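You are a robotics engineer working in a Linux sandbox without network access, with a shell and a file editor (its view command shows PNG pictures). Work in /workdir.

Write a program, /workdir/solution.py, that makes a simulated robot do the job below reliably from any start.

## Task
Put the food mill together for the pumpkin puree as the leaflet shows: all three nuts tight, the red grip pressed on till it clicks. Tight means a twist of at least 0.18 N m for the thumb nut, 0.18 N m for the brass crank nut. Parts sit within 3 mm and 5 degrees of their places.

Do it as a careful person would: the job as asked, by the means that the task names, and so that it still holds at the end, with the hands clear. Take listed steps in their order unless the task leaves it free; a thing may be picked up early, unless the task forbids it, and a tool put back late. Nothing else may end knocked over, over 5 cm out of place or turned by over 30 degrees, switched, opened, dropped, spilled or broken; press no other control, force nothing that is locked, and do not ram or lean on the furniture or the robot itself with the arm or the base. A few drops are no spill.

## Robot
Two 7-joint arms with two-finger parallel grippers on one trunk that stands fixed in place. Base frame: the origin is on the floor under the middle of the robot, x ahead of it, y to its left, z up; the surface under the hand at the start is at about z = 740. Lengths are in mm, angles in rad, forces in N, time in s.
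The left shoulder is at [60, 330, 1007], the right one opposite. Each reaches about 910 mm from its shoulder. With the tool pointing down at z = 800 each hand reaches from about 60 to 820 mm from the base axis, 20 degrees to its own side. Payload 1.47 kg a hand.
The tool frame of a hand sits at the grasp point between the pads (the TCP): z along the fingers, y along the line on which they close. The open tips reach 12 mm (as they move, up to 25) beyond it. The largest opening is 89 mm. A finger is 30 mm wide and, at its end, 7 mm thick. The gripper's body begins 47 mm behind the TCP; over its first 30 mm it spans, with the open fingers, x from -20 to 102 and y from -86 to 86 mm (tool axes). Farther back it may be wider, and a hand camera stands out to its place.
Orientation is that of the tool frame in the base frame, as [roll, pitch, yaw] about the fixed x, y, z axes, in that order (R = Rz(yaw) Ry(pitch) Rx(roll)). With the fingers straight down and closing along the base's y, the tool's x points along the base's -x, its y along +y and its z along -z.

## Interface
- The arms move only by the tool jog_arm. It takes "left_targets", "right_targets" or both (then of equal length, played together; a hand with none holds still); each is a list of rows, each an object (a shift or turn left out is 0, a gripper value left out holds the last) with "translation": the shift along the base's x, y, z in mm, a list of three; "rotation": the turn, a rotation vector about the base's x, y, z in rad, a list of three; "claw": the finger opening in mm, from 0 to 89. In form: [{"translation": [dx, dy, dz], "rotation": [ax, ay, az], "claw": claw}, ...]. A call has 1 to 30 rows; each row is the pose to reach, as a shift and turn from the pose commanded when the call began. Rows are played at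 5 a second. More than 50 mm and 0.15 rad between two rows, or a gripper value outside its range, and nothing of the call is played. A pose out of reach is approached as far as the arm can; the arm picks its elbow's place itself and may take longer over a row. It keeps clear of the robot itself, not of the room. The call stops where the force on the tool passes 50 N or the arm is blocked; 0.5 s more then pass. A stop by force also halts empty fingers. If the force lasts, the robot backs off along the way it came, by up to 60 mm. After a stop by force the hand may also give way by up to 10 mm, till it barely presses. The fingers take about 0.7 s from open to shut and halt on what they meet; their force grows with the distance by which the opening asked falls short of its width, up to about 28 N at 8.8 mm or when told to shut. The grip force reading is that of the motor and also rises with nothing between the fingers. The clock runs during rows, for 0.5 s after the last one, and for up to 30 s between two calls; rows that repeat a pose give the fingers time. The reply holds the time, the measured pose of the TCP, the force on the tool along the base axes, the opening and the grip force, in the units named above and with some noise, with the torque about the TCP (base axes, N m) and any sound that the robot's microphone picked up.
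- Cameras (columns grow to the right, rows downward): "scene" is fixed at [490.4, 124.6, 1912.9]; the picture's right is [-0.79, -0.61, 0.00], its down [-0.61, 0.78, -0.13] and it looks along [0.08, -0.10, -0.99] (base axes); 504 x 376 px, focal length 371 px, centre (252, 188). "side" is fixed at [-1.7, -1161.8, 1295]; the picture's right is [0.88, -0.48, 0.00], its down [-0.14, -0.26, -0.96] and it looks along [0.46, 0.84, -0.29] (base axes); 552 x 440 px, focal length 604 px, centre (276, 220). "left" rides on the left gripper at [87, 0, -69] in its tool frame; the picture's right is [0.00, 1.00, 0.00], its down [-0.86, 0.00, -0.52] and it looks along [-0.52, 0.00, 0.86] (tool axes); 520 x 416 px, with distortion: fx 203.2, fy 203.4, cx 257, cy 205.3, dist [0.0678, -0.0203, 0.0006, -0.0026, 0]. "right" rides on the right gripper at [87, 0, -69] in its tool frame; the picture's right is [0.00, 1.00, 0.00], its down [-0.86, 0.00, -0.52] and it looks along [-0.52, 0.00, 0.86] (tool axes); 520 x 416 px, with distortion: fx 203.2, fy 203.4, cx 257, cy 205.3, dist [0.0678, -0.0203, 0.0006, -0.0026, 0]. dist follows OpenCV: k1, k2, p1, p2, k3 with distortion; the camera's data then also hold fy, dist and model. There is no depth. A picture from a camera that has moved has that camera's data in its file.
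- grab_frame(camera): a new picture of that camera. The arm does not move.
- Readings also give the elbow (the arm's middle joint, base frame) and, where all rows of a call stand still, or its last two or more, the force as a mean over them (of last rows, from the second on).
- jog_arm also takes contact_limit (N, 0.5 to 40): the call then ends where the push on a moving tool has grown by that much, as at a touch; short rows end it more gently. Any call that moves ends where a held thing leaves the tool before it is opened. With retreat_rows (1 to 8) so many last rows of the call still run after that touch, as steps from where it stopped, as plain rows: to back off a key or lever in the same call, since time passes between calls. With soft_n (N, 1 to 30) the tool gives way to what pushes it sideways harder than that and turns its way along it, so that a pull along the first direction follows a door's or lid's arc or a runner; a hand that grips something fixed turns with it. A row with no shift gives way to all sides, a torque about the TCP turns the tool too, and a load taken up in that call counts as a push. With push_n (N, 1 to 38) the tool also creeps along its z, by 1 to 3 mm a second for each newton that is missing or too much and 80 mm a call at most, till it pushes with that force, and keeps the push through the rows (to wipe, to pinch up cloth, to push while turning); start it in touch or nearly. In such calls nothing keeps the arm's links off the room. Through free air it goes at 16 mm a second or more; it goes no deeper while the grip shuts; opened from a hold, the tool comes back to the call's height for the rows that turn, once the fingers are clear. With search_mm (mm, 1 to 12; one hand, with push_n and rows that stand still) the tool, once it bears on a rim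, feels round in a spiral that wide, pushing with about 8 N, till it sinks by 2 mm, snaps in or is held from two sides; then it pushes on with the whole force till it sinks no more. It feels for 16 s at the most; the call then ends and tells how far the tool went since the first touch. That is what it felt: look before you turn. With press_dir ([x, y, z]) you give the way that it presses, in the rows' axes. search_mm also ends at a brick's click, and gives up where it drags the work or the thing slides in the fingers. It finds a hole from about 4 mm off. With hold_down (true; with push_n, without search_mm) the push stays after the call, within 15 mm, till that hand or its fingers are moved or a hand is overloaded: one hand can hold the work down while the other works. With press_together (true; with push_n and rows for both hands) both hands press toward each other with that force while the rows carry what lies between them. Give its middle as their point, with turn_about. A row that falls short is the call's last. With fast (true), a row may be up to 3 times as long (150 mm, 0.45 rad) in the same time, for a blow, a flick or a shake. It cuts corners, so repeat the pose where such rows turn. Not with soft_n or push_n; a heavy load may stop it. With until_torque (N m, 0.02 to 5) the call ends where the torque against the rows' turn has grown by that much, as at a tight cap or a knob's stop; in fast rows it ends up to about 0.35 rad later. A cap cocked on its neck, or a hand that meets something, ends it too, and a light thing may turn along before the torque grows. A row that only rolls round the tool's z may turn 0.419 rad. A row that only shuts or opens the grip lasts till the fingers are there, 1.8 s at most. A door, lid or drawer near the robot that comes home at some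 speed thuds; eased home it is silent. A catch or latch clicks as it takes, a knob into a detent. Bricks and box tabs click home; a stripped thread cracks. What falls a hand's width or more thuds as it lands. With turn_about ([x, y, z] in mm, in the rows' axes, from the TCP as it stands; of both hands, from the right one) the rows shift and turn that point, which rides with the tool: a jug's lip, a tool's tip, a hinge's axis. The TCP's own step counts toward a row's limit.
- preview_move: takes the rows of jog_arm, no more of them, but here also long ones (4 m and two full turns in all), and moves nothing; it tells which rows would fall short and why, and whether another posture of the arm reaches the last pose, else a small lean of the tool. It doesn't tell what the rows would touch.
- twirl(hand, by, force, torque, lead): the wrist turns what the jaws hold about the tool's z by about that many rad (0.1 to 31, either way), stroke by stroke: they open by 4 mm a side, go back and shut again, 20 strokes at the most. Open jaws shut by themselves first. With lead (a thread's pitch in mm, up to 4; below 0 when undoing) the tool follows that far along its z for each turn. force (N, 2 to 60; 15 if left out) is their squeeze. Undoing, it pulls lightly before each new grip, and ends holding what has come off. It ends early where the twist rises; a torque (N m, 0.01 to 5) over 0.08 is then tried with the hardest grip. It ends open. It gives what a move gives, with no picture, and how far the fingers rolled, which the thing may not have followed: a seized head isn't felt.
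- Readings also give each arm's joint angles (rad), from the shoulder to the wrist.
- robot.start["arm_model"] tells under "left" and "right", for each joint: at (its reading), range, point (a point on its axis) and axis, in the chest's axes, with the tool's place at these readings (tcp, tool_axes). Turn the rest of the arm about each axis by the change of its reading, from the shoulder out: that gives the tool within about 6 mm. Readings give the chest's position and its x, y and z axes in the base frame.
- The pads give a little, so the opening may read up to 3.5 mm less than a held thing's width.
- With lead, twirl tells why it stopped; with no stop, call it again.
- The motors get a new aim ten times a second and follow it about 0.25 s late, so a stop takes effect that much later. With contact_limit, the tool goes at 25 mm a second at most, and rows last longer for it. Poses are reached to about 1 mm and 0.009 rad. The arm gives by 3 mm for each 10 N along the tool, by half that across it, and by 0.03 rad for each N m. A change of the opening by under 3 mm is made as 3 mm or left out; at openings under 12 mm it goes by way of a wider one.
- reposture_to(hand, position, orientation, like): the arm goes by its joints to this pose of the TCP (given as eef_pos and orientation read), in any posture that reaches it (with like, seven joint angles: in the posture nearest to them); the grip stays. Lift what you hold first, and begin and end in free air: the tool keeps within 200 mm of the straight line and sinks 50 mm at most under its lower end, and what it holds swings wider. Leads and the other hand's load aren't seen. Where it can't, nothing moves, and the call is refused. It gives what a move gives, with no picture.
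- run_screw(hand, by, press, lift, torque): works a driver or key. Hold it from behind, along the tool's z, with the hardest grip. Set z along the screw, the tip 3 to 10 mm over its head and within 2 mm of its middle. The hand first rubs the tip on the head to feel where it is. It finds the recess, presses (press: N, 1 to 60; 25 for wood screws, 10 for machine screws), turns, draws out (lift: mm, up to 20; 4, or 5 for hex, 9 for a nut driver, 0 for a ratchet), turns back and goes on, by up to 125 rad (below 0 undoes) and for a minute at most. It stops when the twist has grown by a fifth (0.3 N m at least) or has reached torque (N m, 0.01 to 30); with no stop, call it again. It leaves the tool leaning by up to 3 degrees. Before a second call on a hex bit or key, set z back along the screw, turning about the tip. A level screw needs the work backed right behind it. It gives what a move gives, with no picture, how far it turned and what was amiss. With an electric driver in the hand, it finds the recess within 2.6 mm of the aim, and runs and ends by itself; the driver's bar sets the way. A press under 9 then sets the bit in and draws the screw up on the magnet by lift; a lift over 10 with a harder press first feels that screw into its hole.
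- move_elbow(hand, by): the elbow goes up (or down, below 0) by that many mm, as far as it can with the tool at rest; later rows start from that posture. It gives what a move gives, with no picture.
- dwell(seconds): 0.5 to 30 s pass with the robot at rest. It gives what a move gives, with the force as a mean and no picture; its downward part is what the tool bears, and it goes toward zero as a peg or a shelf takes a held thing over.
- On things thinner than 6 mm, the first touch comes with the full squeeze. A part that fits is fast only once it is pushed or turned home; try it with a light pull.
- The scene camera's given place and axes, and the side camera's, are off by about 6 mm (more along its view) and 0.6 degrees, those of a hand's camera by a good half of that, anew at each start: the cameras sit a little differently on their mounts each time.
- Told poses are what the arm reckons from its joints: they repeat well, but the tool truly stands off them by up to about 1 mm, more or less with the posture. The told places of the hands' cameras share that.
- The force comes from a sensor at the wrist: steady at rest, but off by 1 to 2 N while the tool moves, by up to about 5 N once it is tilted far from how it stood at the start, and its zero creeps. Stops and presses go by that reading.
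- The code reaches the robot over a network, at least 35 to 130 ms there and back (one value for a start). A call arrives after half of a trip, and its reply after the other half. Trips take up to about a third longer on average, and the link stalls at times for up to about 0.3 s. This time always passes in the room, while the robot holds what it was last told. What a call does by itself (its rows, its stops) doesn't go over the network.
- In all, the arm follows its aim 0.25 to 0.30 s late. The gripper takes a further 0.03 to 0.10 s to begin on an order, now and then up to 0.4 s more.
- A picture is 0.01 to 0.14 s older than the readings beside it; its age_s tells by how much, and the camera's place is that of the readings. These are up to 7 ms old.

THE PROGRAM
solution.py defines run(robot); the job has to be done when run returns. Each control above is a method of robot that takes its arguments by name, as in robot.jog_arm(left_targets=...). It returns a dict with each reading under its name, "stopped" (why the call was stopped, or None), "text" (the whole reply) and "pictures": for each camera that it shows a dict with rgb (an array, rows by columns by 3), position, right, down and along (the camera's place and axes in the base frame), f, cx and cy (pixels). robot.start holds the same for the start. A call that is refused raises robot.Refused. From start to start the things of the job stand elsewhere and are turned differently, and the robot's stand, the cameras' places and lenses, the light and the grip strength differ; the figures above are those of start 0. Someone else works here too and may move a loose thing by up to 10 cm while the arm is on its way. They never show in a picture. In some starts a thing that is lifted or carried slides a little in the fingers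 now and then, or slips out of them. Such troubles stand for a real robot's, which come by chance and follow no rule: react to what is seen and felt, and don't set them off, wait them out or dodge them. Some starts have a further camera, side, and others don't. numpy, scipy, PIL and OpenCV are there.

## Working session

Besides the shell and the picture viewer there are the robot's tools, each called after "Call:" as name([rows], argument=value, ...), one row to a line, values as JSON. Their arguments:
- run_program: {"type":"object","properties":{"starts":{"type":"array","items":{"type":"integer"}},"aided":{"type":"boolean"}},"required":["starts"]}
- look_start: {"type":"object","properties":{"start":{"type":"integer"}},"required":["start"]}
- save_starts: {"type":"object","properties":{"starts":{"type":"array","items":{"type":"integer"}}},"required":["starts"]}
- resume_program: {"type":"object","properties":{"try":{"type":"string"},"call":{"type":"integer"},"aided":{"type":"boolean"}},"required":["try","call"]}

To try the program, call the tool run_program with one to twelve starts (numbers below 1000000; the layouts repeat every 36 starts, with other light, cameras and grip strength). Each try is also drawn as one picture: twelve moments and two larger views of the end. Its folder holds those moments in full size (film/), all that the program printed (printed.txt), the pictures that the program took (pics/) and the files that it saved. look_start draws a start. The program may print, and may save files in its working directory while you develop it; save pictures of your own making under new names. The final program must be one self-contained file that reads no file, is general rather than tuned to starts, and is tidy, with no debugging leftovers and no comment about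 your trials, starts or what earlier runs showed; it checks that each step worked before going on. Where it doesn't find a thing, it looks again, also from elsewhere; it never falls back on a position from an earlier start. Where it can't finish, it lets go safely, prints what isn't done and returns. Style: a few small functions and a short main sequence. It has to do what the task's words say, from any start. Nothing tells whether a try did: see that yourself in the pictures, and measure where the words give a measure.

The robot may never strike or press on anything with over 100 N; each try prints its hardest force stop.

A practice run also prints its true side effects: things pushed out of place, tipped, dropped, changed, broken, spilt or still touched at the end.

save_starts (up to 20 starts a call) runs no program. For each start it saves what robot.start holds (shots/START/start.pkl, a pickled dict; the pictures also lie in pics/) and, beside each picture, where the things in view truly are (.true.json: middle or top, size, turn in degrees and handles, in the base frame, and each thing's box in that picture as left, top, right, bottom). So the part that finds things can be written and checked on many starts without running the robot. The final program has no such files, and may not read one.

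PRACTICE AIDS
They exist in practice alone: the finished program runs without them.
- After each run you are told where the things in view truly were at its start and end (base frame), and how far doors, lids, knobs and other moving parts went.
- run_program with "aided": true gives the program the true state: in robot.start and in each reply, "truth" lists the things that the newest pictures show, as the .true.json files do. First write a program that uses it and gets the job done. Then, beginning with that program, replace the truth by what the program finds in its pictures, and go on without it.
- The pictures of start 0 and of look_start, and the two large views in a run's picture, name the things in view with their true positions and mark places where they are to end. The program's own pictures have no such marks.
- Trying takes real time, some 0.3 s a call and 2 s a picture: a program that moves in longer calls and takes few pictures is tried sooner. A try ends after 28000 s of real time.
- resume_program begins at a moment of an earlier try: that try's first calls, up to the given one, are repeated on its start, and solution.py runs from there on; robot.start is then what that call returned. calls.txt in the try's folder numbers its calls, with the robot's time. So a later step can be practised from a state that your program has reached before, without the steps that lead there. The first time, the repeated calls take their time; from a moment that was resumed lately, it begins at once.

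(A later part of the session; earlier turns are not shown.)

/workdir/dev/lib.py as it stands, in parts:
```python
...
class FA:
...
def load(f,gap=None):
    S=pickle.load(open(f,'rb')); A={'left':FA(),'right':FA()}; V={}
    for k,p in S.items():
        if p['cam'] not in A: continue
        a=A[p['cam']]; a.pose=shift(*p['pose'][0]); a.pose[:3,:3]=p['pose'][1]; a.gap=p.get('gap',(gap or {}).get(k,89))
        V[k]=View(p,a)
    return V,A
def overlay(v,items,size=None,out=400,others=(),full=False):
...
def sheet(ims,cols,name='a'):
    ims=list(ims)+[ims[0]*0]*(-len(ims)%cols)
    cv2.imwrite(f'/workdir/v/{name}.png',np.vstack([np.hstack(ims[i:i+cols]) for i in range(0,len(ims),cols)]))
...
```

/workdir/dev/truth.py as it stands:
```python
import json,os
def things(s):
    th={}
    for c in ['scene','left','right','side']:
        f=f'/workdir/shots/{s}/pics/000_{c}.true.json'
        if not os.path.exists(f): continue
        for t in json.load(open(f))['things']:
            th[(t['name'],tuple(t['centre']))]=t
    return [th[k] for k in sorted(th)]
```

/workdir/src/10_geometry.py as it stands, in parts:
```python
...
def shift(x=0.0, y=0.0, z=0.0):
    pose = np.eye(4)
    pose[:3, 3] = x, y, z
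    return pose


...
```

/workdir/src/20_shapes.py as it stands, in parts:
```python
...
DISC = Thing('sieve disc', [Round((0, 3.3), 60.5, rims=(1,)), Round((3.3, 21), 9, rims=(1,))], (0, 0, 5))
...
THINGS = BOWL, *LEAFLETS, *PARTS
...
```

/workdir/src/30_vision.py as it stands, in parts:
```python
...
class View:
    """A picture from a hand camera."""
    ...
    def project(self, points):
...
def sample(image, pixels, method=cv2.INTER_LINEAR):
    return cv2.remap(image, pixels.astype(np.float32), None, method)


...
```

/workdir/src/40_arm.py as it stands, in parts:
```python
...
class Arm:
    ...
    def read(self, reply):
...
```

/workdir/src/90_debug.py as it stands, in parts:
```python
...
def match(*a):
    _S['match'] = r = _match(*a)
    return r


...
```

```bash
cd /workdir && cat src/60_look.py
```

```text
# ---------------------------------------------------------------- looking round

FLAT = (20, 20, 0.01, 1e-5, 1e-5, 0.3)


def nearest(arms, place):
    return min(arms, key=lambda arm: norm(arm.shoulder - place))


def overview(arms, attempt=0):
    """Views of the whole table, from other places at each attempt."""
    views = []
    for arm in arms:
        for x, y in (400, 300), (670, 320), (680, 150), (480, 70):
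            place = np.array([x + 25 * sin(2 * attempt), (y - 40 * sin(attempt) ** 2) * np.sign(arm.shoulder[1]), 1000])
            arm.travel(hand_pose(place, 0, 0.3 + x / 3000), 89)
            views.append(arm.look())
    return views


def close_views(arm, place, attempt=0):
    """Two views from above of what lies at this place."""
    views, height = [], max([930] + [thing.place[2] + 75 for thing in known() if thing.mounted])
    sides = place[:2] - (70, 0) + np.outer((-80, 80), (sin(attempt), cos(attempt)))
    for x, y in sorted(sides, key=lambda side: norm(side - arm.pose[:2, 3])):
        ahead = np.clip(x, 400, 750)
        arm.travel(hand_pose((ahead, min(y, arm.wall - 135), height), 0, np.clip(0.45 + (x - ahead) / 280, 0, 0.75)), 89)
        views.append(arm.look())
    return views


def calibrate(arm):
    """Corrects the arm's camera, and the bowl's pose, by three views of the bowl."""
    toward = (BOWL.place - arm.shoulder)[:2]
    place, views, results = (*arm.shoulder[:2] + toward * min(1, 640 / norm(toward)), 965), [], []
    for roll in -1.7, 0, 1.7:
        arm.travel(hand_pose(place, heading(toward) + roll), 89)
        views.append(arm.look())
    for depth in range(-10, 11, 5):
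        arm.camera_error = shift(z=depth)
        pose = fit(BOWL, BOWL.pose, views, slack=FLAT, reaches=(10, 8, 6, 5, 4, 3, 2, 2), calibrate=arm)
        results.append((match(BOWL, pose, views)[0], pose, arm.camera_error))
    share, BOWL.pose, arm.camera_error = max(results, key=lambda result: result[0])
    return share > 0.45


def find_wall(views):
    """The y of the wall on the left: its foot is a dark line all along the table."""
    x, y = np.meshgrid(np.arange(420, 950, 6), np.arange(400, 900, 3))
    dips, across = [], np.ones((21, 1))
    for view in views:
        pixels = view.project(np.dstack([x, y, 0 * x + TABLE]))
        light = np.log(sample(view.image.mean(2), pixels) + 15)
        seen = cv2.erode(sample(view.clear, pixels, cv2.INTER_NEAREST), across)
        dips.append(np.ma.masked_where(seen == 0, cv2.morphologyEx(light, cv2.MORPH_BLACKHAT, across)))
    dips = np.ma.hstack(dips)
    darkness = np.ma.median(dips, axis=1).filled(0) * (dips.count(1) > 40)
    return y[darkness.argmax(), 0] if darkness.max() > 0.15 else None


def find_fixtures(arms):
    """Finds the wall, the bowl and the leaflets and corrects the cameras; gives the views of the table."""
    for attempt in range(3):
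        views, BOWL.pose = overview(arms, attempt), None
        share, BOWL.pose = find(BOWL, Sweep(views, TABLE_AREA), [], 3, FLAT)
        if share and all(calibrate(arm) for arm in arms[::-1]):
            break
    else:
        raise Failed('the bowl was not found')
    for arm in arms:
        arm.wall = find_wall([view for view in views if view.eye[1] > 0]) or arm.wall
    for leaflet in LEAFLETS:
        share, pose = find(leaflet, Sweep(views, LEAFLET_AREA, known()), known(), 2, FLAT)
        leaflet.pose = pose if share > 0.35 else None
    return views


def find_parts(views, first=None, wrong=()):
    """Finds all loose parts anew, beginning with first, which is not at any of the wrong places."""
    loose = sorted((part for part in PARTS if not part.mounted), key=lambda part: part is not first)
    sweep = Sweep(views, TABLE_AREA, known(*loose))
    for part in loose:
        part.pose = None
    for part in loose:
        share, pose = find(part, sweep, known(), 12 if part in (PADDLE, SLEEVE, first) else 5,
                           wrong=wrong if part is first else ())
        part.pose = pose if share > (0.05 if part is first else 0.2) else None


def stand_upright(part, views):
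    """Sets the part's pose upright where the views agree with that about as well."""
    if tilt(part.pose) < 0.2:
        pose = shift(*part.place) @ turn(z=twist(part.pose)) @ shift(*-np.array(part.middle))
        pose = fit(part, pose, views, known(part), (5, 5, 5, 1e-4, 1e-4, 0.2))
        if match(part, pose, views, known(part))[0] > match(part, part.pose, views, known(part))[0] - 0.04:
            part.pose = pose


def locate(arms, part):
    """Finds a loose part from close by, searching the table again where it is not there; gives the close views."""
    wrong = []
    for attempt in range(5):
        if part.pose is None:
            find_parts(overview(arms, attempt + 1), part, wrong)
        if part.pose is not None:
            place, part.pose = part.place, None
            views = close_views(nearest(arms, place), place, attempt)
            share, pose = find(part, Sweep(views, (place[:2] - 125, place[:2] + 125), known()), known())
            if share > 0.34 - 0.03 * attempt:
                part.pose = pose
                stand_upright(part, views)
                return views
            if share < 0.2:
                wrong.append(place)
    raise Failed(f'the {part.name} was not found')


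def move_mill(pose):
    change = pose @ inv(BOWL.pose)
    for thing in [BOWL, *(part for part in PARTS if part.mounted)]:
        thing.pose = change @ thing.pose


def locate_mill(arms):
    """Finds the bowl again, in case it was moved; gives the views."""
    for attempt in range(3):
        views = close_views(nearest(arms, BOWL.place), BOWL.place, attempt)
        if not refit_mill(views, 0.45):
            share, pose = find(BOWL, Sweep(views, (BOWL.place[:2] - 240, BOWL.place[:2] + 240)), [], 3, FLAT)
            if share > 0.3:
                move_mill(pose)
        if refit_mill(views):
            return views
    raise Failed('the bowl was not found')


def refit_mill(views, least=0.3):
    """Updates the mill's pose; tells whether the views show it there."""
    pose = fit(BOWL, BOWL.pose, views, known(BOWL), (3, 3, 0.01, 1e-5, 1e-5, 0.03))
    there = match(BOWL, pose, views, known(BOWL))[0] > least
    if there:
        move_mill(pose)
    return there


def refit_part(part, views, yaws=(0,)):
    """Updates the pose of a part that sits in the mill, trying it at these turns about the mill's axis; gives its match."""
    axis, others = shift(*BOWL.pose[:3, 3]), known(part)
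    poses = [fit(part, axis @ turn(z=yaw) @ inv(axis) @ part.pose, views, others, (1, 1, 0.4, 0.01, 0.01, 0.15)) for yaw in yaws]
    share, part.pose = max(((match(part, pose, views, others)[0], pose) for pose in poses), key=lambda found: found[0])
    return share


def refit_load(arm, view):
    """Updates how the part lies in the fingers, where it may have slid or swung, and takes it out of the view."""
    part, pads, results = arm.load, arm.pose @ shift(z=15), []
    for slide, swing in product((0, 4, 8), (0, -0.2, 0.2)):
        start = shift(z=-slide) @ pads @ turn(y=swing) @ inv(pads) @ part.pose
        pose = fit(part, start, [view], slack=(2, 0.7, 1, 0.03, 0.1, 0.03), axes=arm.pose[:3, :3], reaches=(6, 5, 4, 3, 2, 2))
        results.append((match(part, pose, [view])[0] - 0.06 * bool(slide or swing), pose))
    part.pose = max(results, key=lambda result: result[0])[1]
    arm.held = inv(arm.pose) @ part.pose
    view.blank(view.clear, part)
```

```bash
cd /workdir && cat src/70_steps.py src/80_run.py src/90_debug.py
```

```text
# ---------------------------------------------------------------- steps

def pick(arm, part, grasp, views, avoid):
    """Takes the part up. Where the fingers land on something, the way that they close is added to avoid."""
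    hold, others = HOLDS[part], known(part)
    arm.travel(part.pose @ grasp @ APPROACH, hold.opening)
    view, lean = arm.look(), 0.1 if tilt(part.pose) > 0.02 else 1e-4
    pose = fit(part, part.pose, [view, *views], others, (3, 3, 2, lean, lean, 0.1))
    if match(part, pose, [view], others)[0] < 0.2:
        raise Failed(f'the {part.name} is not where it was')
    part.pose, rest = pose, arm.force[2]
    if arm.feel(pose @ grasp):
        if norm((arm.pose - pose @ grasp)[:3, 3]) > 0.35 * np.ptp(hold.zone):
            avoid.append(arm.pose[:3, 1])
            raise Failed(f'something is in the way beside the {part.name}')
        arm.let_go(hold.opening, rest - 1)
    if not arm.shut_on(hold.width):
        raise Failed(f'the fingers missed the {part.name}')
    arm.load, arm.held = part, inv(arm.pose) @ pose


def set_down(arm, goal):
    """Puts the held part on the table."""
    part = arm.load
    arm.travel(shift(z=25) @ goal @ inv(arm.held))
    refit_load(arm, arm.look())
    rest = arm.force[2]
    arm.feel(shift(z=-20) @ goal @ inv(arm.held), 3)
    arm.let_go(HOLDS[part].opening, rest)


def line_up(arm, spin):
    """Looks at the held part and the mill; gives the tool pose at which the part is on its seat."""
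    view, seat = arm.look(), SEATS[arm.load]
    refit_load(arm, view)
    if not refit_mill([view]):
        raise Failed('the bowl is not where it was')
    if seat.host is not BOWL:
        refit_part(seat.host, [view])
    return seat.pose @ spin @ inv(arm.held)


def insert(arm, goal):
    """Lowers the held part onto its seat, feeling for the hole where it meets a rim, and lets go."""
    part = arm.load
    seat = SEATS[part]
    spin, hover = inv(seat.pose) @ goal, shift(z=seat.entry + 6)
    arm.travel(shift(z=max(seat.entry + 25, 125 - seat.height)) @ goal @ inv(arm.held))
    for _ in range(3):
        arm.feel(hover @ line_up(arm, spin))
        target = line_up(arm, spin)
        arm.follow(arm.way_to(hover @ target))
        rest = arm.force[2]
        if lower(arm, target[2, 3]):
            arm.let_go(HOLDS[part].opening, rest)
            part.pose = seat.pose @ spin
            return
        arm.play(arm.way_to(shift(z=target[2, 3] + seat.entry + 20 - arm.pose[2, 3]) @ arm.pose, 10))
    raise Failed(f'the {part.name} does not go onto its seat')


def lower(arm, height):
    """Feels down till the tool bears at this height; tells whether it got there."""
    for _ in range(4):
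        if not arm.feel(shift(z=height - 6 - arm.pose[2, 3]) @ arm.pose):
            return False
        if arm.pose[2, 3] < height + 1.8:
            return True
        before = arm.pose[2, 3]
        held = arm.play([arm.pose] * 3, push_n=8, search_mm=4, press_dir=[0, 0, -1])
        if arm.pose[2, 3] < height + (3.5 if held else 1.8):
            return True
        if arm.pose[2, 3] > before - 2:
            return False
    return False


def sits(part, views):
    """Whether the views show the part on its seat."""
    seat = SEATS[part]
    part.pose = seat.pose @ turn(z=twist(part.pose) - twist(seat.pose) if part.pose is not None else 0)
    part.mounted = refit_mill(views) and refit_part(part, views) > 0.25 and norm((part.pose - seat.pose)[:3, 3]) < 3
    return part.mounted


def carry(arms, part, avoid):
    """Takes the part to its seat, or to a stopover where it can't get there as it lies; tells which it was."""
    seat, views = SEATS[part], locate(arms, part)
    sweep = Sweep(views, (part.place[:2] - 90, part.place[:2] + 90), known())
    goals = np.array([seat.pose @ turn(z=spin) for spin in seat.spins])
    plan, direct = plan_carry(arms, part, goals, seat.entry + 25, sweep, avoid), True
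    if plan[0] > 4:
        middle = Sweep(close_views(nearest(arms, part.place), np.array([470, 0, 0])), ((300, -330), (690, 330)), known())
        for tip in part.tips[-1:] if part is GRIP else (0, part.tips[-1]):
            other = plan_carry(arms, part, stopovers(part, tip, middle), 40, sweep, avoid)
            if other[0] + 1 < plan[0]:
                plan, direct = other, False
    if plan[0] == np.inf:
        raise Failed(f'the {part.name} lies where no hand can take it')
    _, arm, grasp, goal = plan
    home = part.pose
    pick(arm, part, grasp, views, avoid)
    try:
        (insert if direct else set_down)(arm, goal)
    finally:
        if arm.load:
            set_down(arm, home)
    arm.follow(arm.way_to(shift(z=45) @ arm.pose, 15))
    return direct and (sits(part, [arm.look()]) or sits(part, locate_mill(arms)))


def mount(arms, part):
    avoid = []
    for _ in range(7):
        try:
            if carry(arms, part, avoid):
                return
        except Failed as trouble:
            print(f'Trying again: {trouble}.')
            locate_mill(arms)
    raise Failed(f'the {part.name} could not be put in place')


def take_stand(arm, nut, arc, alone=True):
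    """Brings the open fingers round the nut, on the arc; gives the arc, centred by a last look."""
    start = arc[len(arc) // 2]
    arm.travel(shift(z=35) @ start, NUT_HOLD.opening, alone)
    view = arm.look()
    if not refit_mill([view]):
        raise Failed('the bowl is not where it was')
    refit_part(nut, [view])
    arc = shift(*nut.pose[:2, 3] - axis_of(arc)) @ arc
    if arm.feel(arc[len(arc) // 2]):
        raise Failed(f'the fingers do not get round the {nut.name}')
    return arc


def axis_of(arc):
    """Where the upright axis stands that an arc of poses goes round."""
    motion = arc[-1] @ inv(arc[0])
    return np.linalg.solve(np.eye(2) - motion[:2, :2], motion[:2, 3])


def stroke(arm, arc, stride, push, torque):
    """Goes back along the arc, grips and turns along it; tells how far, and whether the torque was reached."""
    def index():
        return int(np.argmin([norm(rotation_vector(inv(arm.pose) @ pose)) for pose in arc]))
    arm.follow([*arc[index():0:-stride], arc[0]])
    rest = arm.force[2]
    if not arm.shut_on(NUT_HOLD.width):
        raise Failed('the nut is not between the fingers')
    pushed = shift(z=-GIVE * push) @ arc
    stopped = arm.play([*pushed[:-1:stride], pushed[-1]], until_torque=torque)
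    turned = index() * 0.133
    arm.let_go(NUT_HOLD.width + 12, rest)
    return turned, bool(stopped)


def run_down(arms, nut, push):
    """Spins the nut down most of its thread; gives the arm and its arc."""
    ground = Ground(known(nut))
    (worth, arc), arm = max(((turning_arc(arm, nut, ground), arm) for arm in arms), key=lambda plan: plan[0][0])
    if not worth:
        raise Failed(f'no hand can turn the {nut.name}')
    arc, left = take_stand(arm, nut, arc), 30
    while left > 0.5:
        turned, seated = stroke(arm, arc[:int(left / 0.133) + 2], 3 if tilt(arc[0] @ DOWN) < 0.01 else 1, push, 0.12)
        left = 0 if seated else left - turned
    return arm, arc


def tighten(arm, nut, arc, push):
    """Turns the nut till it stands the torque in two strokes running, and checks that it is down."""
    stops = 0
    for _ in range(8 + 250 // len(arc)):
        stops = stops + 1 if stroke(arm, arc, 1, push * (stops == 0), TORQUE)[1] else 0
        if stops == 2:
            break
    arm.follow(arm.way_to(shift(z=35) @ arm.pose, 15))
    nut.pose = shift(*nut.pose[:2, 3], TABLE + TIGHT_HEIGHTS[nut])
    view = arm.look()
    if stops < 2 or not refit_mill([view]) or refit_part(nut, [view]) < 0.25:
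        raise Failed(f'the {nut.name} did not get tight')


TORQUE = 0.25


def fasten_bar(arms, nut):
    arm, arc = run_down(arms, nut, 2)
    tighten(arm, nut, arc, 0)


def fasten_crank(arms):
    """Runs the brass nut down, then tightens it while the other hand holds the crank."""
    arm, arc = run_down(arms, BRASS_NUT, 10)
    arm.follow(arm.way_to(shift(z=35) @ arm.pose, 15))
    refit_part(CRANK, locate_mill(arms), around(24))
    plan = plan_steadying(arms)
    if not plan:
        raise Failed('no hand can hold the crank')
    helper, hand, arc = plan
    grasp = inv(CRANK.pose) @ hand
    helper.travel(hand @ APPROACH, 30)
    view = helper.look()
    refit_mill([view])
    refit_part(CRANK, [view])
    rest = helper.force[2]
    if helper.feel(CRANK.pose @ grasp) or not helper.shut_on(PIN_HOLD.width):
        raise Failed('the fingers missed the crank')
    tighten(helper.other, BRASS_NUT, take_stand(helper.other, BRASS_NUT, arc, alone=False), 10)
    helper.other.park()
    helper.let_go(30, rest)
    helper.follow(helper.way_to(helper.pose @ APPROACH, 15))


def press_grip(arms):
    """Presses the grip home with shut fingers."""
    ground, top = Ground(known(GRIP)), shift(*apply(GRIP.pose, (0, 0, 42)))
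    hands = np.array([top @ hand_pose((0, 0, 0), yaw, lean) @ shift(z=-fingertip(0))
                      for yaw, lean in product(around(24), radians((0, 8, 16)))])
    costs = np.array([effort(arm, hands, ground, 0, 20) for arm in arms])
    which, index = np.unravel_index(costs.argmin(), costs.shape)
    arm = arms[which]
    arm.travel(shift(z=15) @ hands[index], 0)
    arm.feel(shift(z=-8) @ hands[index])
    for force in 12, 18, 24, 30, 36:
        arm.play([arm.pose] * 8, push_n=force, press_dir=[0, 0, -1])
        if 'click' in arm.text:
            break
    else:
        print('no click')
    arm.play(arm.way_to(shift(z=60) @ arm.pose, 10))
def run(robot):
    arms = left, right = Arm(robot, 'left'), Arm(robot, 'right')
    left.other, right.other = right, left
    for thing in THINGS:
        thing.pose, thing.mounted = None, False
    try:
        find_parts(find_fixtures(arms))
        for part in DISC, PADDLE, SLEEVE, BAR:
            mount(arms, part)
        for nut in THUMB_NUTS:
            mount(arms, nut)
            fasten_bar(arms, nut)
        mount(arms, CRANK)
        mount(arms, BRASS_NUT)
        fasten_crank(arms)
        mount(arms, GRIP)
        press_grip(arms)
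    except Failed as trouble:
        print(f'Not done: {trouble}.')
    for arm in arms:
        arm.park()


# ================================================================ debug appendix
import pickle, time, traceback
np.set_printoptions(precision=1, suppress=True, linewidth=250)
_MAXFAIL, _MAXWALL = 4, 3000
_LOG, _VIEWS, _S = open('log.txt', 'w'), open('views.pkl', 'wb'), dict(n=0, t=0, truth={}, t0=time.time(), depth=0)
_NM = {'bowl': 'food mill bowl', 'sieve disc': 'sieve disc', 'paddle': 'mill paddle', 'cross bar': 'cross bar', 'crank': 'mill crank', 'red grip': 'crank grip',
       'brass nut': 'brass crank nut', 'first thumb nut': 'thumb nut', 'second thumb nut': 'thumb nut', 'sleeve': 'bearing sleeve', 'leaflet': 'leaflet'}
_CEN = {'bowl': (-25.5, 11, 66), 'sieve disc': (0, 0, 10.5), 'paddle': (0, 16, 54), 'cross bar': (0, 0, 3), 'crank': (33, 0, 12.5), 'red grip': (0, 0, 21), 'sleeve': (0, 0, 23.5), 'leaflet': (96, 0, 133)}


def _log(*a):
    print('%4d t%.0f w%.0f' % (_S['n'], _S['t'], time.time() - _S['t0']), ' ' * _S['depth'], *a, file=_LOG, flush=True)


def _desc(t, pose=None):
    pose = t.pose if pose is None else pose
    if pose is None:
        return t.name + ' None'
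    c = apply(pose, _CEN.get(t.name, (0, 0, 7.5)))
    s = '%s %s y%.1f t%.1f' % (t.name, c, np.degrees(twist(pose)), np.degrees(tilt(pose)))
    T = _S['truth'].get(_NM[t.name])
    if T:
        x = min(T, key=lambda x: norm(c - x['centre']))
        s += ' ERR %s (y%d t%d)' % (c - x['centre'], x['yaw'], x['tilt'])
    return s


class _Proxy:
    def __init__(self, robot):
        self.r, self.start, self.Refused = robot, robot.start, robot.Refused

    def __getattr__(self, name):
        def call(**kw):
            try:
                o = getattr(self.r, name)(**kw)
            except self.Refused as e:
                _log('REFUSED', name, str(e)[:300])
                raise
            _S['n'] += 1
            if time.time() - _S['t0'] > _MAXWALL:
                raise RuntimeError('dev guard: time')
            _S['t'] = o.get('time', _S['t'])
            if o.get('truth') and name == 'grab_frame':
                for k in {t['name'] for t in o['truth']}:
                    _S['truth'][k] = [t for t in o['truth'] if t['name'] == k]
            if name != 'grab_frame':
                h = 'left' if 'left_targets' in kw or kw.get('hand') == 'left' else 'right'
                extra = [l[:200] for l in o['text'].split('\n') if l and not l.startswith(('left_', 'right_', 'chest', 'time', 'stops so', 'left joints', 'right joints', 'truth'))]
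                _log('.', h[0], len(kw.get(h + '_targets', [])) or name[:3], {k: v for k, v in kw.items() if 'targets' not in k and k not in ('press_dir', 'position', 'orientation', 'like', 'hand')} or '', np.array(o[h + '_eef_pos']), np.degrees(o[h + '_orientation']),
                     'F', o[h + '_wrist_force'], 'T', o[h + '_torque'], 'g', o[h + '_finger_gap'], 'q', np.array(o[h + '_joint angles']), 'Ey', o[h + '_elbow'][1], extra or '')
            return o
        return call


_look = Arm.look


def _look2(arm):
    v = _look(arm)
    v.n = _S['n']
    p = dict(v.lens)
    p['rgb'] = cv2.imencode('.png', p['rgb'])[1]
    pickle.dump(dict(n=v.n, picture=p, side=arm.side, pose=arm.pose, gap=arm.gap, error=arm.camera_error, truth=dict(_S['truth']), load=arm.load and THINGS.index(arm.load),
                     poses=[t.pose for t in THINGS], mounted=[t.mounted for t in THINGS]), _VIEWS)
    _VIEWS.flush()
    _log('look', arm.side)
    return v


Arm.look = _look2


def _trace(name, after=None, before=None):
    f = globals()[name]

    def g(*a, **kw):
        if before:
            _log('>', name, before(*a, **kw))
        _S['depth'] += 1
        try:
            r = f(*a, **kw)
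        except Failed as e:
            _log('FAILED in', name, e)
            if e is not _S.get('last'):
                _S['last'], _S['fails'] = e, _S.get('fails', 0) + 1
            if _S['fails'] >= _MAXFAIL or 'blocked' in str(e):
                raise RuntimeError('dev guard')
            raise
        finally:
            _S['depth'] -= 1
        if after:
            _log('=', name, after(r, *a, **kw))
        return r
    globals()[name] = g


_match = match


def match(*a):
    _S['match'] = r = _match(*a)
    return r


def _plan(r, arms, part, *a):
    if len(r) < 2:
        return 'none'
    return '%.2f %s lean %.0f>%.0f yaw %.0f>%.0f goal %s' % (r[0], r[1].side, *[np.degrees(f(p @ r[2] @ DOWN)) for f in (tilt, twist) for p in (part.pose, r[3])], r[3][:3, 3])


_trace('find', lambda r, t, *a, **k: '%.2f %s' % (r[0], _desc(t, r[1]) if r[1] is not None else t.name))
_trace('calibrate', lambda r, arm: '%s %s %s %s' % (r, arm.camera_error[:3, 3], np.degrees(rotation_vector(arm.camera_error)), _desc(BOWL)))
_trace('find_wall', lambda r, v: r)
_trace('stand_upright', lambda r, t, v: _desc(t))
_trace('refit_mill', lambda r, *a: '%s m%.2f/%d %s' % (r, *_S['match'], _desc(BOWL)))
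_trace('refit_part', lambda r, t, *a: 'm%.2f/%d %s' % (r, _S['match'][1], _desc(t)))
_trace('refit_load', lambda r, arm, v: 'from %s moved %s %s %s' % (_S['held'][:3, 3], (arm.held - _S['held'])[:3, 3], np.degrees(rotation_vector(arm.held @ inv(_S['held']))), _desc(arm.load)))
_rl = refit_load


def refit_load(arm, view):
    _S['held'] = arm.held
    clear = view.clear.copy()
    _rl(arm, view)
    clear, view.clear = view.clear, clear
    _log('  load match %.2f/%d' % _match(arm.load, arm.load.pose, [view]))
    view.clear = clear


_trace('plan_carry', _plan)
_trace('pick', lambda r, arm, part, *a: 'm%.2f gap %.1f %s' % (_S['match'][0], arm.gap, _desc(part)), lambda arm, part, *a: part.name)
_trace('insert', lambda r, *a: '', lambda *a: '')
_trace('set_down', None, lambda *a: '')
_trace('lower', lambda r, arm, h: '%s above %.1f' % (r, arm.pose[2, 3] - h))
_trace('sits', lambda r, t, v: '%s %s' % (r, t.name))
_trace('stroke', lambda r, *a: '%.2f %s' % r)
_trace('mount', lambda r, arms, t: 'MOUNTED ' + t.name, lambda arms, t: t.name)
_trace('tighten', lambda r, arm, t, *a: 'TIGHT ' + t.name, lambda arm, t, arc, *a: '%s arc %d' % (arm.side, len(arc)))
_trace('run_down', None, lambda arms, t, *a: t.name)
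_trace('locate', None, lambda arms, t: t.name)
_trace('press_grip', lambda *a: 'PRESSED', lambda *a: '')
_run = run


def run(robot):
    try:
        _run(_Proxy(robot))
    except Exception:
        _log(traceback.format_exc())
        print('CRASH', traceback.format_exc()[-300:])
    _log('END')
```

```bash
cd /workdir && cat dev/lg.sh dev/lib.py dev/p1.py; ls runs | tail -8; ls runs/017_start7
```

```text
#!/bin/bash
# lg.sh RUN START from to : compact log
awk -v a=${3:-0} -v b=${4:-99999} '($1+0>=a && $1+0<=b) || $1 !~ /^[0-9]+$/' /workdir/runs/$1_start$2/log.txt | sed -E "s/ T \[[^]]*\]//; s/ q \[[^]]*\]//; s/ +/ /g; s/\[ /[/g; s/ \]/]/g; s/the force on the tool changed by as much as was asked.*/TOUCH/; s/'contact_limit'/cl/; s/ w[0-9]+ / /" | cut -c1-${W:-200}
import sys,glob,pickle,time,types
sys.path.insert(0,'/workdir/dev')
exec(''.join(open(f).read() for f in sorted(glob.glob('/workdir/src/[1-8]*.py'))))
np.set_printoptions(precision=2,suppress=True,linewidth=200)
from truth import things
def fake(): return types.SimpleNamespace(camera_error=np.eye(4),gap=89,pose=None)
class FA:
    def __init__(s): s.camera_error=np.eye(4); s.gap=89
def load(f,gap=None):
    S=pickle.load(open(f,'rb')); A={'left':FA(),'right':FA()}; V={}
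    for k,p in S.items():
        if p['cam'] not in A: continue
        a=A[p['cam']]; a.pose=shift(*p['pose'][0]); a.pose[:3,:3]=p['pose'][1]; a.gap=p.get('gap',(gap or {}).get(k,89))
        V[k]=View(p,a)
    return V,A
def overlay(v,items,size=None,out=400,others=(),full=False):
    us=[v.project(apply(M,shown_edges(t,M,v,[o for o in others if o is not t])[:,:3])) for t,M in items]; u=np.vstack(us)
    im=v.lens['rgb'][...,::-1].copy()
    if full:
        s=full; A=np.array([[s,0,(s-1)/2],[0,s,(s-1)/2]],float); sz=(int(520*s),int(416*s))
        im[(v.clear==0)&(cv2.dilate(v.clear,np.ones((3,3)))>0)]=(255,0,0)
    else:
        c=v.project(apply(items[0][1],items[0][0].middle)); size=size or (np.abs(u-c).max()*2+16 if len(u) else 60); s=out/size; sz=(out,out)
        A=np.array([[s,0,out/2-c[0]*s],[0,s,out/2-c[1]*s]])
    im=cv2.warpAffine(im,A,sz,flags=cv2.INTER_CUBIC)
    for q in u*s+A[:,2]: cv2.circle(im,tuple(np.round(q*8).astype(int)),6 if full else 9,(0,255,0),-1,cv2.LINE_AA,3)
    return im
def sheet(ims,cols,name='a'):
    ims=list(ims)+[ims[0]*0]*(-len(ims)%cols)
    cv2.imwrite(f'/workdir/v/{name}.png',np.vstack([np.hstack(ims[i:i+cols]) for i in range(0,len(ims),cols)]))
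def true_bowl(s):
    t=[t for t in things(s) if t['name']=='food mill bowl'][0]
    return shift(*t['centre'][:2],740)@turn(z=radians(t['yaw']))@shift(25.5,-11)
def show(M): return '%s rv%s'%(M[:3,3],np.degrees(rotation_vector(M)))
exec(open('/workdir/dev/lib.py').read())
exec(open('/workdir/dev/t6.py').read().split("def prep")[0].split('\n',1)[1])
class R: pass
class NoSweep:
    def clutter(s,p,f): return np.zeros(len(p))
def setup(s,rng):
    r=R(); r.start=pickle.load(open(f'/workdir/shots/{s}/start.pkl','rb')); arms=[Arm(r,'left'),Arm(r,'right')]
    arms[0].other,arms[1].other=arms[::-1]
    T=things(s); BOWL.pose=true_bowl(s); used=[]
    for a in arms: a.wall=BOWL.pose[1,3]+600
    for t in PARTS:
        x=[x for x in T if x['name']==NM[t.name] and x not in used][0]; used.append(x)
        A=turn(z=radians(x['yaw'])) if x['tilt']<3 else turn(z=rng.uniform(0,7))@turn(y=radians(x['tilt']))@turn(z=rng.uniform(0,7))
        M=shift(*x['centre'])@A@shift(*-np.array(CEN.get(t.name,(0,0,7.5))))
        t.pose=shift(z=max(0,740-apply(M,t.points)[:,2].min()))@M
    y0=BOWL.pose[1,3]+25; LEAFLETS[0].pose=shift(BOWL.pose[0,3]+160 if s!=35 else 775,y0); LEAFLETS[1].pose=shift(BOWL.pose[0,3]+168 if s!=35 else 783,y0-625)
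    return arms
def desc(c,part):
    if len(c)<2: return 'NONE'
    q,arm,g,goal=c
    return '%s%.1f(%d>%d)'%(arm.side[0].upper(),q,np.degrees(tilt(part.pose@g@DOWN)),np.degrees(tilt(goal@g@DOWN)))
if __name__=='__main__':
  for s in map(int,sys.argv[1:]):
    arms=setup(s,np.random.default_rng(s)); t0=time.time(); o=[]
    for t in (DISC,PADDLE,SLEEVE,BAR,*THUMB_NUTS,CRANK,BRASS_NUT,GRIP):
        se=SEATS[t]; goals=np.array([se.pose@turn(z=a) for a in se.spins]); d=t.name.split()[-1][:3]+' '
        for k in range(3):
            c=plan_carry(arms,t,goals,se.entry+25,NoSweep(),[]); d+=desc(c,t)
            if c[0]<3.5: break
            for tip in (0,t.tips[-1]):
                G=stopovers(t,tip,NoSweep()); c=plan_carry(arms,t,G,40,NoSweep(),[]) if len(G) and (tip or t is not GRIP) else (np.inf,)
                if c[0]<4: break
            d+='/via%d '%tip+desc(c,t)+' '
            if len(c)<2: d+='!!!!!'; break
            t.pose=c[3]
        t.pose=se.pose
        if t in TIGHT_HEIGHTS:
            w,arc,a=max(((*turning_arc(a,t,Ground(known(t))),a) for a in arms),key=lambda x:x[0]); d+=' arc%s%d/%d'%(a.side[0],len(arc),np.degrees(tilt(arc[0]@DOWN))+.5)
            t.pose=shift(*t.pose[:2,3],740+TIGHT_HEIGHTS[t])
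        if t is BRASS_NUT:
            p=plan_steadying(arms); d+=' hold %s lean%d az%d arc%d/%d'%(p[0].side[0],np.degrees(tilt(p[1]@DOWN))+.5,np.degrees(heading(p[1][:3,2])),len(p[2]),np.degrees(tilt(p[2][0]@DOWN))+.5) if p else ' NOHOLD'
        o.append(d)
    print(s,' | '.join(o),'%.0fs'%(time.time()-t0),flush=True)
015_start9
016_start0
017_start0
017_start12
017_start16
017_start23
017_start28
017_start7
calls.txt
film
film.png
log.txt
pics
printed.txt
solution.py
views.pkl
```

```bash
cd /workdir && grep -v '^ *[0-9]* t[0-9]* w[0-9]* *\. ' runs/017_start7/log.txt | cut -c1-170 | head -90
```

```text
   4 t9 w11  look left
   6 t11 w15  look left
   8 t12 w18  look left
  10 t14 w22  look left
  15 t20 w31  look right
  17 t22 w34  look right
  19 t24 w38  look right
  21 t26 w42  look right
  21 t26 w45  = find 0.36 bowl [625.9 -83.8 806. ] y-90.6 t0.0 ERR [-1.1  4.2  0. ] (y-91 t0)
  24 t34 w54   look right
  26 t37 w59   look right
  28 t40 w64   look right
  28 t40 w70  = calibrate True [-1.2 -2.3  4.8] [-0.3  0.5  0.2] bowl [626.5 -87.2 806. ] y-91.2 t0.0 ERR [-0.5  0.8  0. ] (y-91 t0)
  33 t52 w85   look left
  35 t54 w89   look left
  37 t57 w94   look left
  37 t57 w98  = calibrate True [ 2.   0.3 -4.5] [0.1 0.2 0. ] bowl [625.7 -87.4 806. ] y-90.9 t0.0 ERR [-1.3  0.6  0. ] (y-91 t0)
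  37 t57 w98  = find_wall 496
  37 t57 w98  = find_wall 496
  37 t57 w103  = find 0.80 leaflet [ 869.2 -130.7  874.5] y1.4 t0.0 ERR [0.2 0.3 1.5] (y-89 t0)
  37 t57 w107  = find 0.65 leaflet [ 880.6 -711.1  874.5] y0.2 t0.0 ERR [  11.6 -580.1    1.5] (y-89 t0)
  37 t57 w111  = find 0.42 sieve disc [436.9  26.6 749.2] y-5.8 t1.0 ERR [-0.1 -2.4 -0.8] (y-70 t0)
  37 t57 w136  = find 0.67 paddle [ 567.4 -339.7  800.5] y-100.6 t0.6 ERR [ 2.4  0.3 -1.5] (y-101 t0)
  37 t57 w139  = find 0.60 cross bar [550.6 312.4 754.7] y32.0 t1.8 ERR [-1.4 -0.6 -3.3] (y32 t0)
  37 t57 w142  = find 0.25 crank [659.2 278.9 759.5] y-13.0 t6.6 ERR [-1.8 -0.1 -4.5] (y-16 t15)
  37 t57 w146  = find 0.55 red grip [615.  118.1 750.3] y-12.6 t80.6 ERR [-0.   2.1 -2.7] (y68 t83)
  37 t57 w149  = find 0.58 brass nut [ 765.9 -438.6  746.1] y0.0 t3.5 ERR [ 0.9  0.4 -0.9] (y10 t0)
  37 t57 w151  = find 0.78 first thumb nut [ 878.3 -389.2  747.3] y-4.3 t1.8 ERR [-0.7  0.8  0.3] (y-26 t0)
  37 t57 w154  = find 0.73 second thumb nut [ 445.6 -165.7  747.1] y6.0 t6.8 ERR [0.6 0.3 0.1] (y-154 t0)
  37 t57 w158  = find 0.66 sleeve [ 419.6 -236.6  764.7] y3.4 t1.1 ERR [ 0.6 -0.6  1.7] (y59 t0)
  37 t57 w158  > mount sieve disc
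  37 t57 w158   > locate sieve disc
  40 t90 w187    look left
  42 t92 w191    look left
  42 t92 w191    = find 0.13 sieve disc [456.6  22.2 757.9] y1.8 t1.5 ERR [19.6 -6.8  7.9] (y-70 t0)
  45 t95 w197    look left
  47 t97 w201    look left
  49 t99 w205    look left
  51 t101 w209    look left
  56 t106 w219    look right
  58 t109 w226    look right
  60 t112 w230    look right
  62 t113 w235    look right
  62 t113 w237    = find 0.24 sieve disc [ 547.8 -342.1  761.7] y2.7 t1.6 ERR [ 110.8 -371.1   11.7] (y-70 t0)
  62 t113 w246    = find 0.17 paddle [ 575.3 -318.9  806. ] y-90.6 t16.2 ERR [10.3 21.1  4. ] (y-101 t0)
  62 t113 w248    = find 0.63 cross bar [551.2 312.7 755. ] y32.1 t1.7 ERR [-0.8 -0.3 -3. ] (y32 t0)
  62 t113 w249    = find 0.29 crank [659.6 278.9 764.5] y-15.2 t6.6 ERR [-1.4 -0.1  0.5] (y-16 t15)
  62 t113 w253    = find 0.57 red grip [614.6 116.9 752.2] y1.4 t80.1 ERR [-0.4  0.9 -0.8] (y68 t83)
  62 t113 w256    = find 0.57 brass nut [ 765.6 -437.8  747.4] y0.0 t3.3 ERR [0.6 1.2 0.4] (y10 t0)
  62 t113 w258    = find 0.77 first thumb nut [ 879.1 -389.5  745.8] y-6.6 t1.1 ERR [ 0.1  0.5 -1.2] (y-26 t0)
  62 t113 w261    = find 0.75 second thumb nut [ 445.9 -165.6  747.2] y-2.8 t8.6 ERR [0.9 0.4 0.2] (y-154 t0)
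  62 t113 w264    = find 0.63 sleeve [ 419.  -236.2  764.4] y5.1 t1.6 ERR [ 0.  -0.2  1.4] (y59 t0)
  65 t142 w292    look right
  67 t144 w296    look right
  67 t144 w296    = find 0.32 sieve disc [ 550.7 -332.   756. ] y0.7 t1.2 ERR [ 113.7 -361.     6. ] (y-70 t0)
  67 t144 w296    = stand_upright sieve disc [ 551.3 -331.6  756. ] y0.2 t0.0 ERR [ 114.3 -360.6    6. ] (y-70 t0)
  67 t144 w297   = plan_carry 0.54 right lean 8>8 yaw 0>14 goal [ 614.3 -112.8  773. ]
  67 t144 w297   > pick sieve disc
  70 t148 w302    look right
  70 t148 w302    FAILED in pick the sieve disc is not where it was
  74 t152 w309   look right
  76 t154 w313   look right
  76 t154 w313   = refit_mill True m0.66/960 bowl [626.5 -87.  806. ] y-91.1 t0.0 ERR [-0.5  1.   0. ] (y-91 t0)
  76 t154 w313   = refit_mill True m0.66/960 bowl [626.5 -87.  806. ] y-91.1 t0.0 ERR [-0.5  1.   0. ] (y-91 t0)
  76 t154 w313   > locate sieve disc
  78 t157 w318    look right
  80 t158 w322    look right
  80 t158 w323    = find 0.32 sieve disc [ 546.5 -336.1  761.6] y7.1 t4.3 ERR [ 109.5 -365.1   11.6] (y-70 t0)
  85 t165 w331    look left
  87 t167 w336    look left
  89 t169 w340    look left
  91 t171 w343    look left
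  96 t177 w352    look right
  98 t180 w357    look right
 100 t182 w360    look right
 102 t183 w363    look right
 102 t183 w365    = find 0.41 sieve disc [436.7  27.  748.6] y-2.6 t1.2 ERR [-0.3 -2.  -1.4] (y-70 t0)
 102 t183 w373    = find 0.65 paddle [ 567.5 -339.7  800.5] y-100.5 t0.9 ERR [ 2.5  0.3 -1.5] (y-101 t0)
 102 t183 w374    = find 0.66 cross bar [551.2 312.8 755.2] y32.0 t1.9 ERR [-0.8 -0.2 -2.8] (y32 t0)
 102 t183 w375    = find 0.30 crank [659.9 279.3 763.5] y-15.2 t8.5 ERR [-1.1  0.3 -0.5] (y-16 t15)
 102 t183 w378    = find 0.56 red grip [614.5 117.2 752.1] y19.5 t80.6 ERR [-0.5  1.2 -0.9] (y68 t83)
 102 t183 w379    = find 0.58 brass nut [ 765.5 -438.1  746.8] y0.1 t4.7 ERR [ 0.5  0.9 -0.2] (y10 t0)
 102 t183 w381    = find 0.75 first thumb nut [ 877.3 -388.7  748.1] y-3.5 t2.6 ERR [-1.7  1.3  1.1] (y-26 t0)
 102 t183 w384    = find 0.76 second thumb nut [ 445.3 -165.5  746.8] y5.9 t8.3 ERR [ 0.3  0.5 -0.2] (y-154 t0)
 102 t183 w386    = find 0.64 sleeve [ 419.  -236.3  764.1] y-0.1 t1.4 ERR [-0.  -0.3  1.1] (y59 t0)
 107 t213 w413    look left
 109 t214 w415    look left
 109 t214 w416    = find 0.15 sieve disc [457.   45.9 751.5] y-0.3 t0.5 ERR [20.  16.9  1.5] (y-70 t0)
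 112 t218 w421    look left
 114 t220 w425    look left
```

```bash
cd /workdir && cat >> dev/lib.py <<'EOF'
def views_of(run,s,ns=None):
    """views from a run's views.pkl: dict n -> View (with .rec)"""
    f=open(f'/workdir/runs/{run}_start{s}/views.pkl','rb'); V={}; A={'left':FA(),'right':FA()}
    while True:
        try: r=pickle.load(f)
        except EOFError: break
        if ns is not None and r['n'] not in ns: continue
        p=dict(r['picture']); p['rgb']=cv2.imdecode(p['rgb'],1); a=FA(); a.pose=r['pose']; a.gap=r['gap']; a.camera_error=r['error']
        v=View(p,a); v.rec=r; V[r['n']]=v
    return V
def restore(v):
    for t,p,m in zip(THINGS,v.rec['poses'],v.rec['mounted']): t.pose,t.mounted=p,m
EOF
cat > dev/q1.py <<'EOF'
exec(open('/workdir/dev/lib.py').read())
V=views_of('017',7,(40,42,107,109))
M=shift(437,29,740)
sheet([overlay(v,[(DISC,M)],full=1.5) for v in V.values()],2)
for v in V.values(): print(match(DISC,M,[v]))
EOF
python3 dev/q1.py
```

```text
(np.float64(0.14574796670914866), 97)
(np.float64(0.3306661377814974), 97)
(np.float64(0.22305549436654387), 95)
(np.float64(0.15229955906388676), 97)
```

View /workdir/v/a.png

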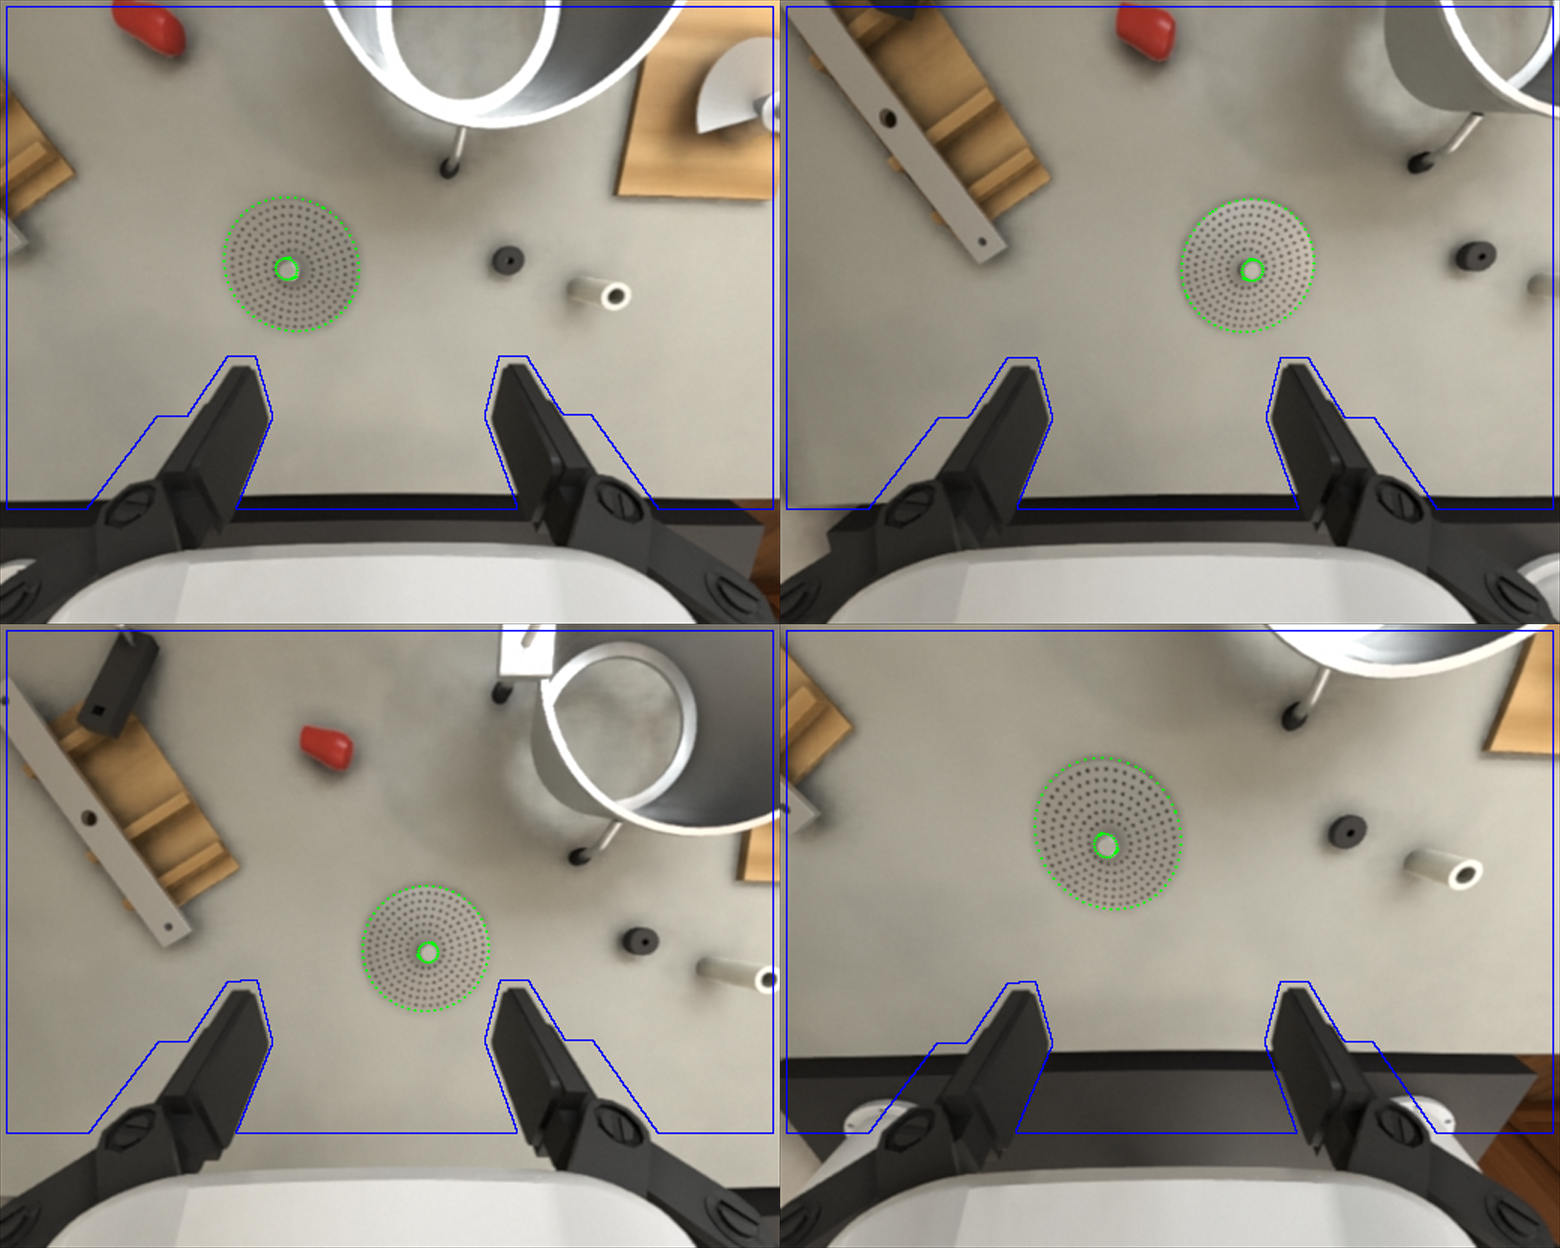

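```bash
cd /workdir && cat > dev/q1.py <<'EOF'
exec(open('/workdir/dev/lib.py').read())
ims=[]
import os
for s in (0,7,12,16,23,28):
    V=views_of('017',s)
    k=0
    for n,v in V.items():
        T=v.rec['truth'].get('sieve disc')
        if not T or v.rec['poses'][3] is None and n<38: continue
        c=T[0]['centre']
        if c[2]>760 or n<38: continue
        x,y=np.meshgrid(np.arange(-75,75,.4),np.arange(-75,75,.4))
        im=sample(v.lens['rgb'],v.project(np.dstack([c[0]-y,c[1]-x,0*x+743.3])),cv2.INTER_CUBIC)[...,::-1]
        ims.append(im); k+=1
        if k==3: break
    ims+= [ims[0]*0]*(3-k)
sheet([ims[3*j+i] for i in range(3) for j in range(6)],6)
EOF
python3 dev/q1.py; ls dev runs | tr '\n' ' '; cat dev/t6.py
```

```text
dev: cal1.pkl cal10.pkl cal14.pkl cal19.pkl cal30.pkl cal32.pkl cal34.pkl cal35.pkl cal4.pkl cal5.pkl cal7.pkl cal9.pkl ex0.py ex1.py ex2.py fix36.pkl fix36b.pkl fk.py lg.sh lib.py m1.py m2.py m3.py m4.py p1.py q1.py t1.py t10.py t11.py t12.py t13.py t2.py t3.py t4.py t5.py t6.py t7.py t8.py t9.py tab.py truth.py up.py vis0.py w1.py w2.py w3.py  runs: 002_start1 004_start0 005_start0 006_start36 007_start36 008_start36 009_start36 010_start36 011_start36 012_start36 013_start36 014_start1 014_start10 014_start14 014_start19 014_start30 014_start32 014_start34 014_start35 014_start4 014_start5 014_start7 014_start9 015_start0 015_start1 015_start4 015_start9 016_start0 017_start0 017_start12 017_start16 017_start23 017_start28 017_start7 exec(open('/workdir/dev/lib.py').read())
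NM={'sieve disc':'sieve disc','paddle':'mill paddle','cross bar':'cross bar','crank':'mill crank','red grip':'crank grip','brass nut':'brass crank nut','first thumb nut':'thumb nut','second thumb nut':'thumb nut','sleeve':'bearing sleeve'}
CEN={'sieve disc':(0,0,10.5),'paddle':(0,16,54),'cross bar':(0,0,3),'crank':(33,0,12.5),'red grip':(0,0,21),'sleeve':(0,0,23.5)}
def prep(s):
    V,A=load(f'/workdir/runs/014_start{s}/shots.pkl'); M0=true_bowl(s)
    import os
    f=f'/workdir/dev/cal{s}.pkl'
    if not os.path.exists(f):
        C={}
        for h in A:
            vs=[v for k,v in V.items() if k.startswith(h[0]+'c')]; R=[]
            for z in (-8,0,8):
                A[h].camera_error=shift(z=z)
                M=fit(BOWL,M0,vs,slack=(20,20,.3,.004,.004,.2),reaches=(10,8,6,5,4,3,2,2),calibrate=A[h])
                R.append((match(BOWL,M,vs)[0],M,A[h].camera_error))
            C[h]=max(R,key=lambda r:r[0])
        pickle.dump(C,open(f,'wb'))
    C=pickle.load(open(f,'rb'))
    for h in A: A[h].camera_error=C[h][2]
    BOWL.pose=C['left'][1]
    return V,A
def err(s,t,M):
    c=apply(M,CEN.get(t.name,(0,0,7.5))); T=[x for x in things(s) if x['name']==NM[t.name]]
    x=min(T,key=lambda x:norm(c-x['centre'])); return c-x['centre'],x
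if __name__=='__main__':
  for s in map(int,sys.argv[1:]):
    V,A=prep(s); t0=time.time(); vs=list(V.values())
    sw=Sweep(vs,TABLE_AREA,[BOWL]); o=[]
    for t in PARTS:
        if t is THUMB_NUTS[1]: continue
        r=[]
        for M in sw.guesses(t,5):
            e,x=err(s,t,M); bv=best_views(t,M,vs,[BOWL]); M=fit(t,M,bv,[BOWL]); e2,x=err(s,t,M)
            r.append('%s%d'%('*' if norm(e2)<8 else '+' if norm(e[:2])<12 else '',100*score(t,M,bv,[BOWL])))
        o.append(t.name.split()[-1][:3]+' '+','.join(r))
    print(s,' | '.join(o),'%.0fs'%(time.time()-t0),flush=True)
```

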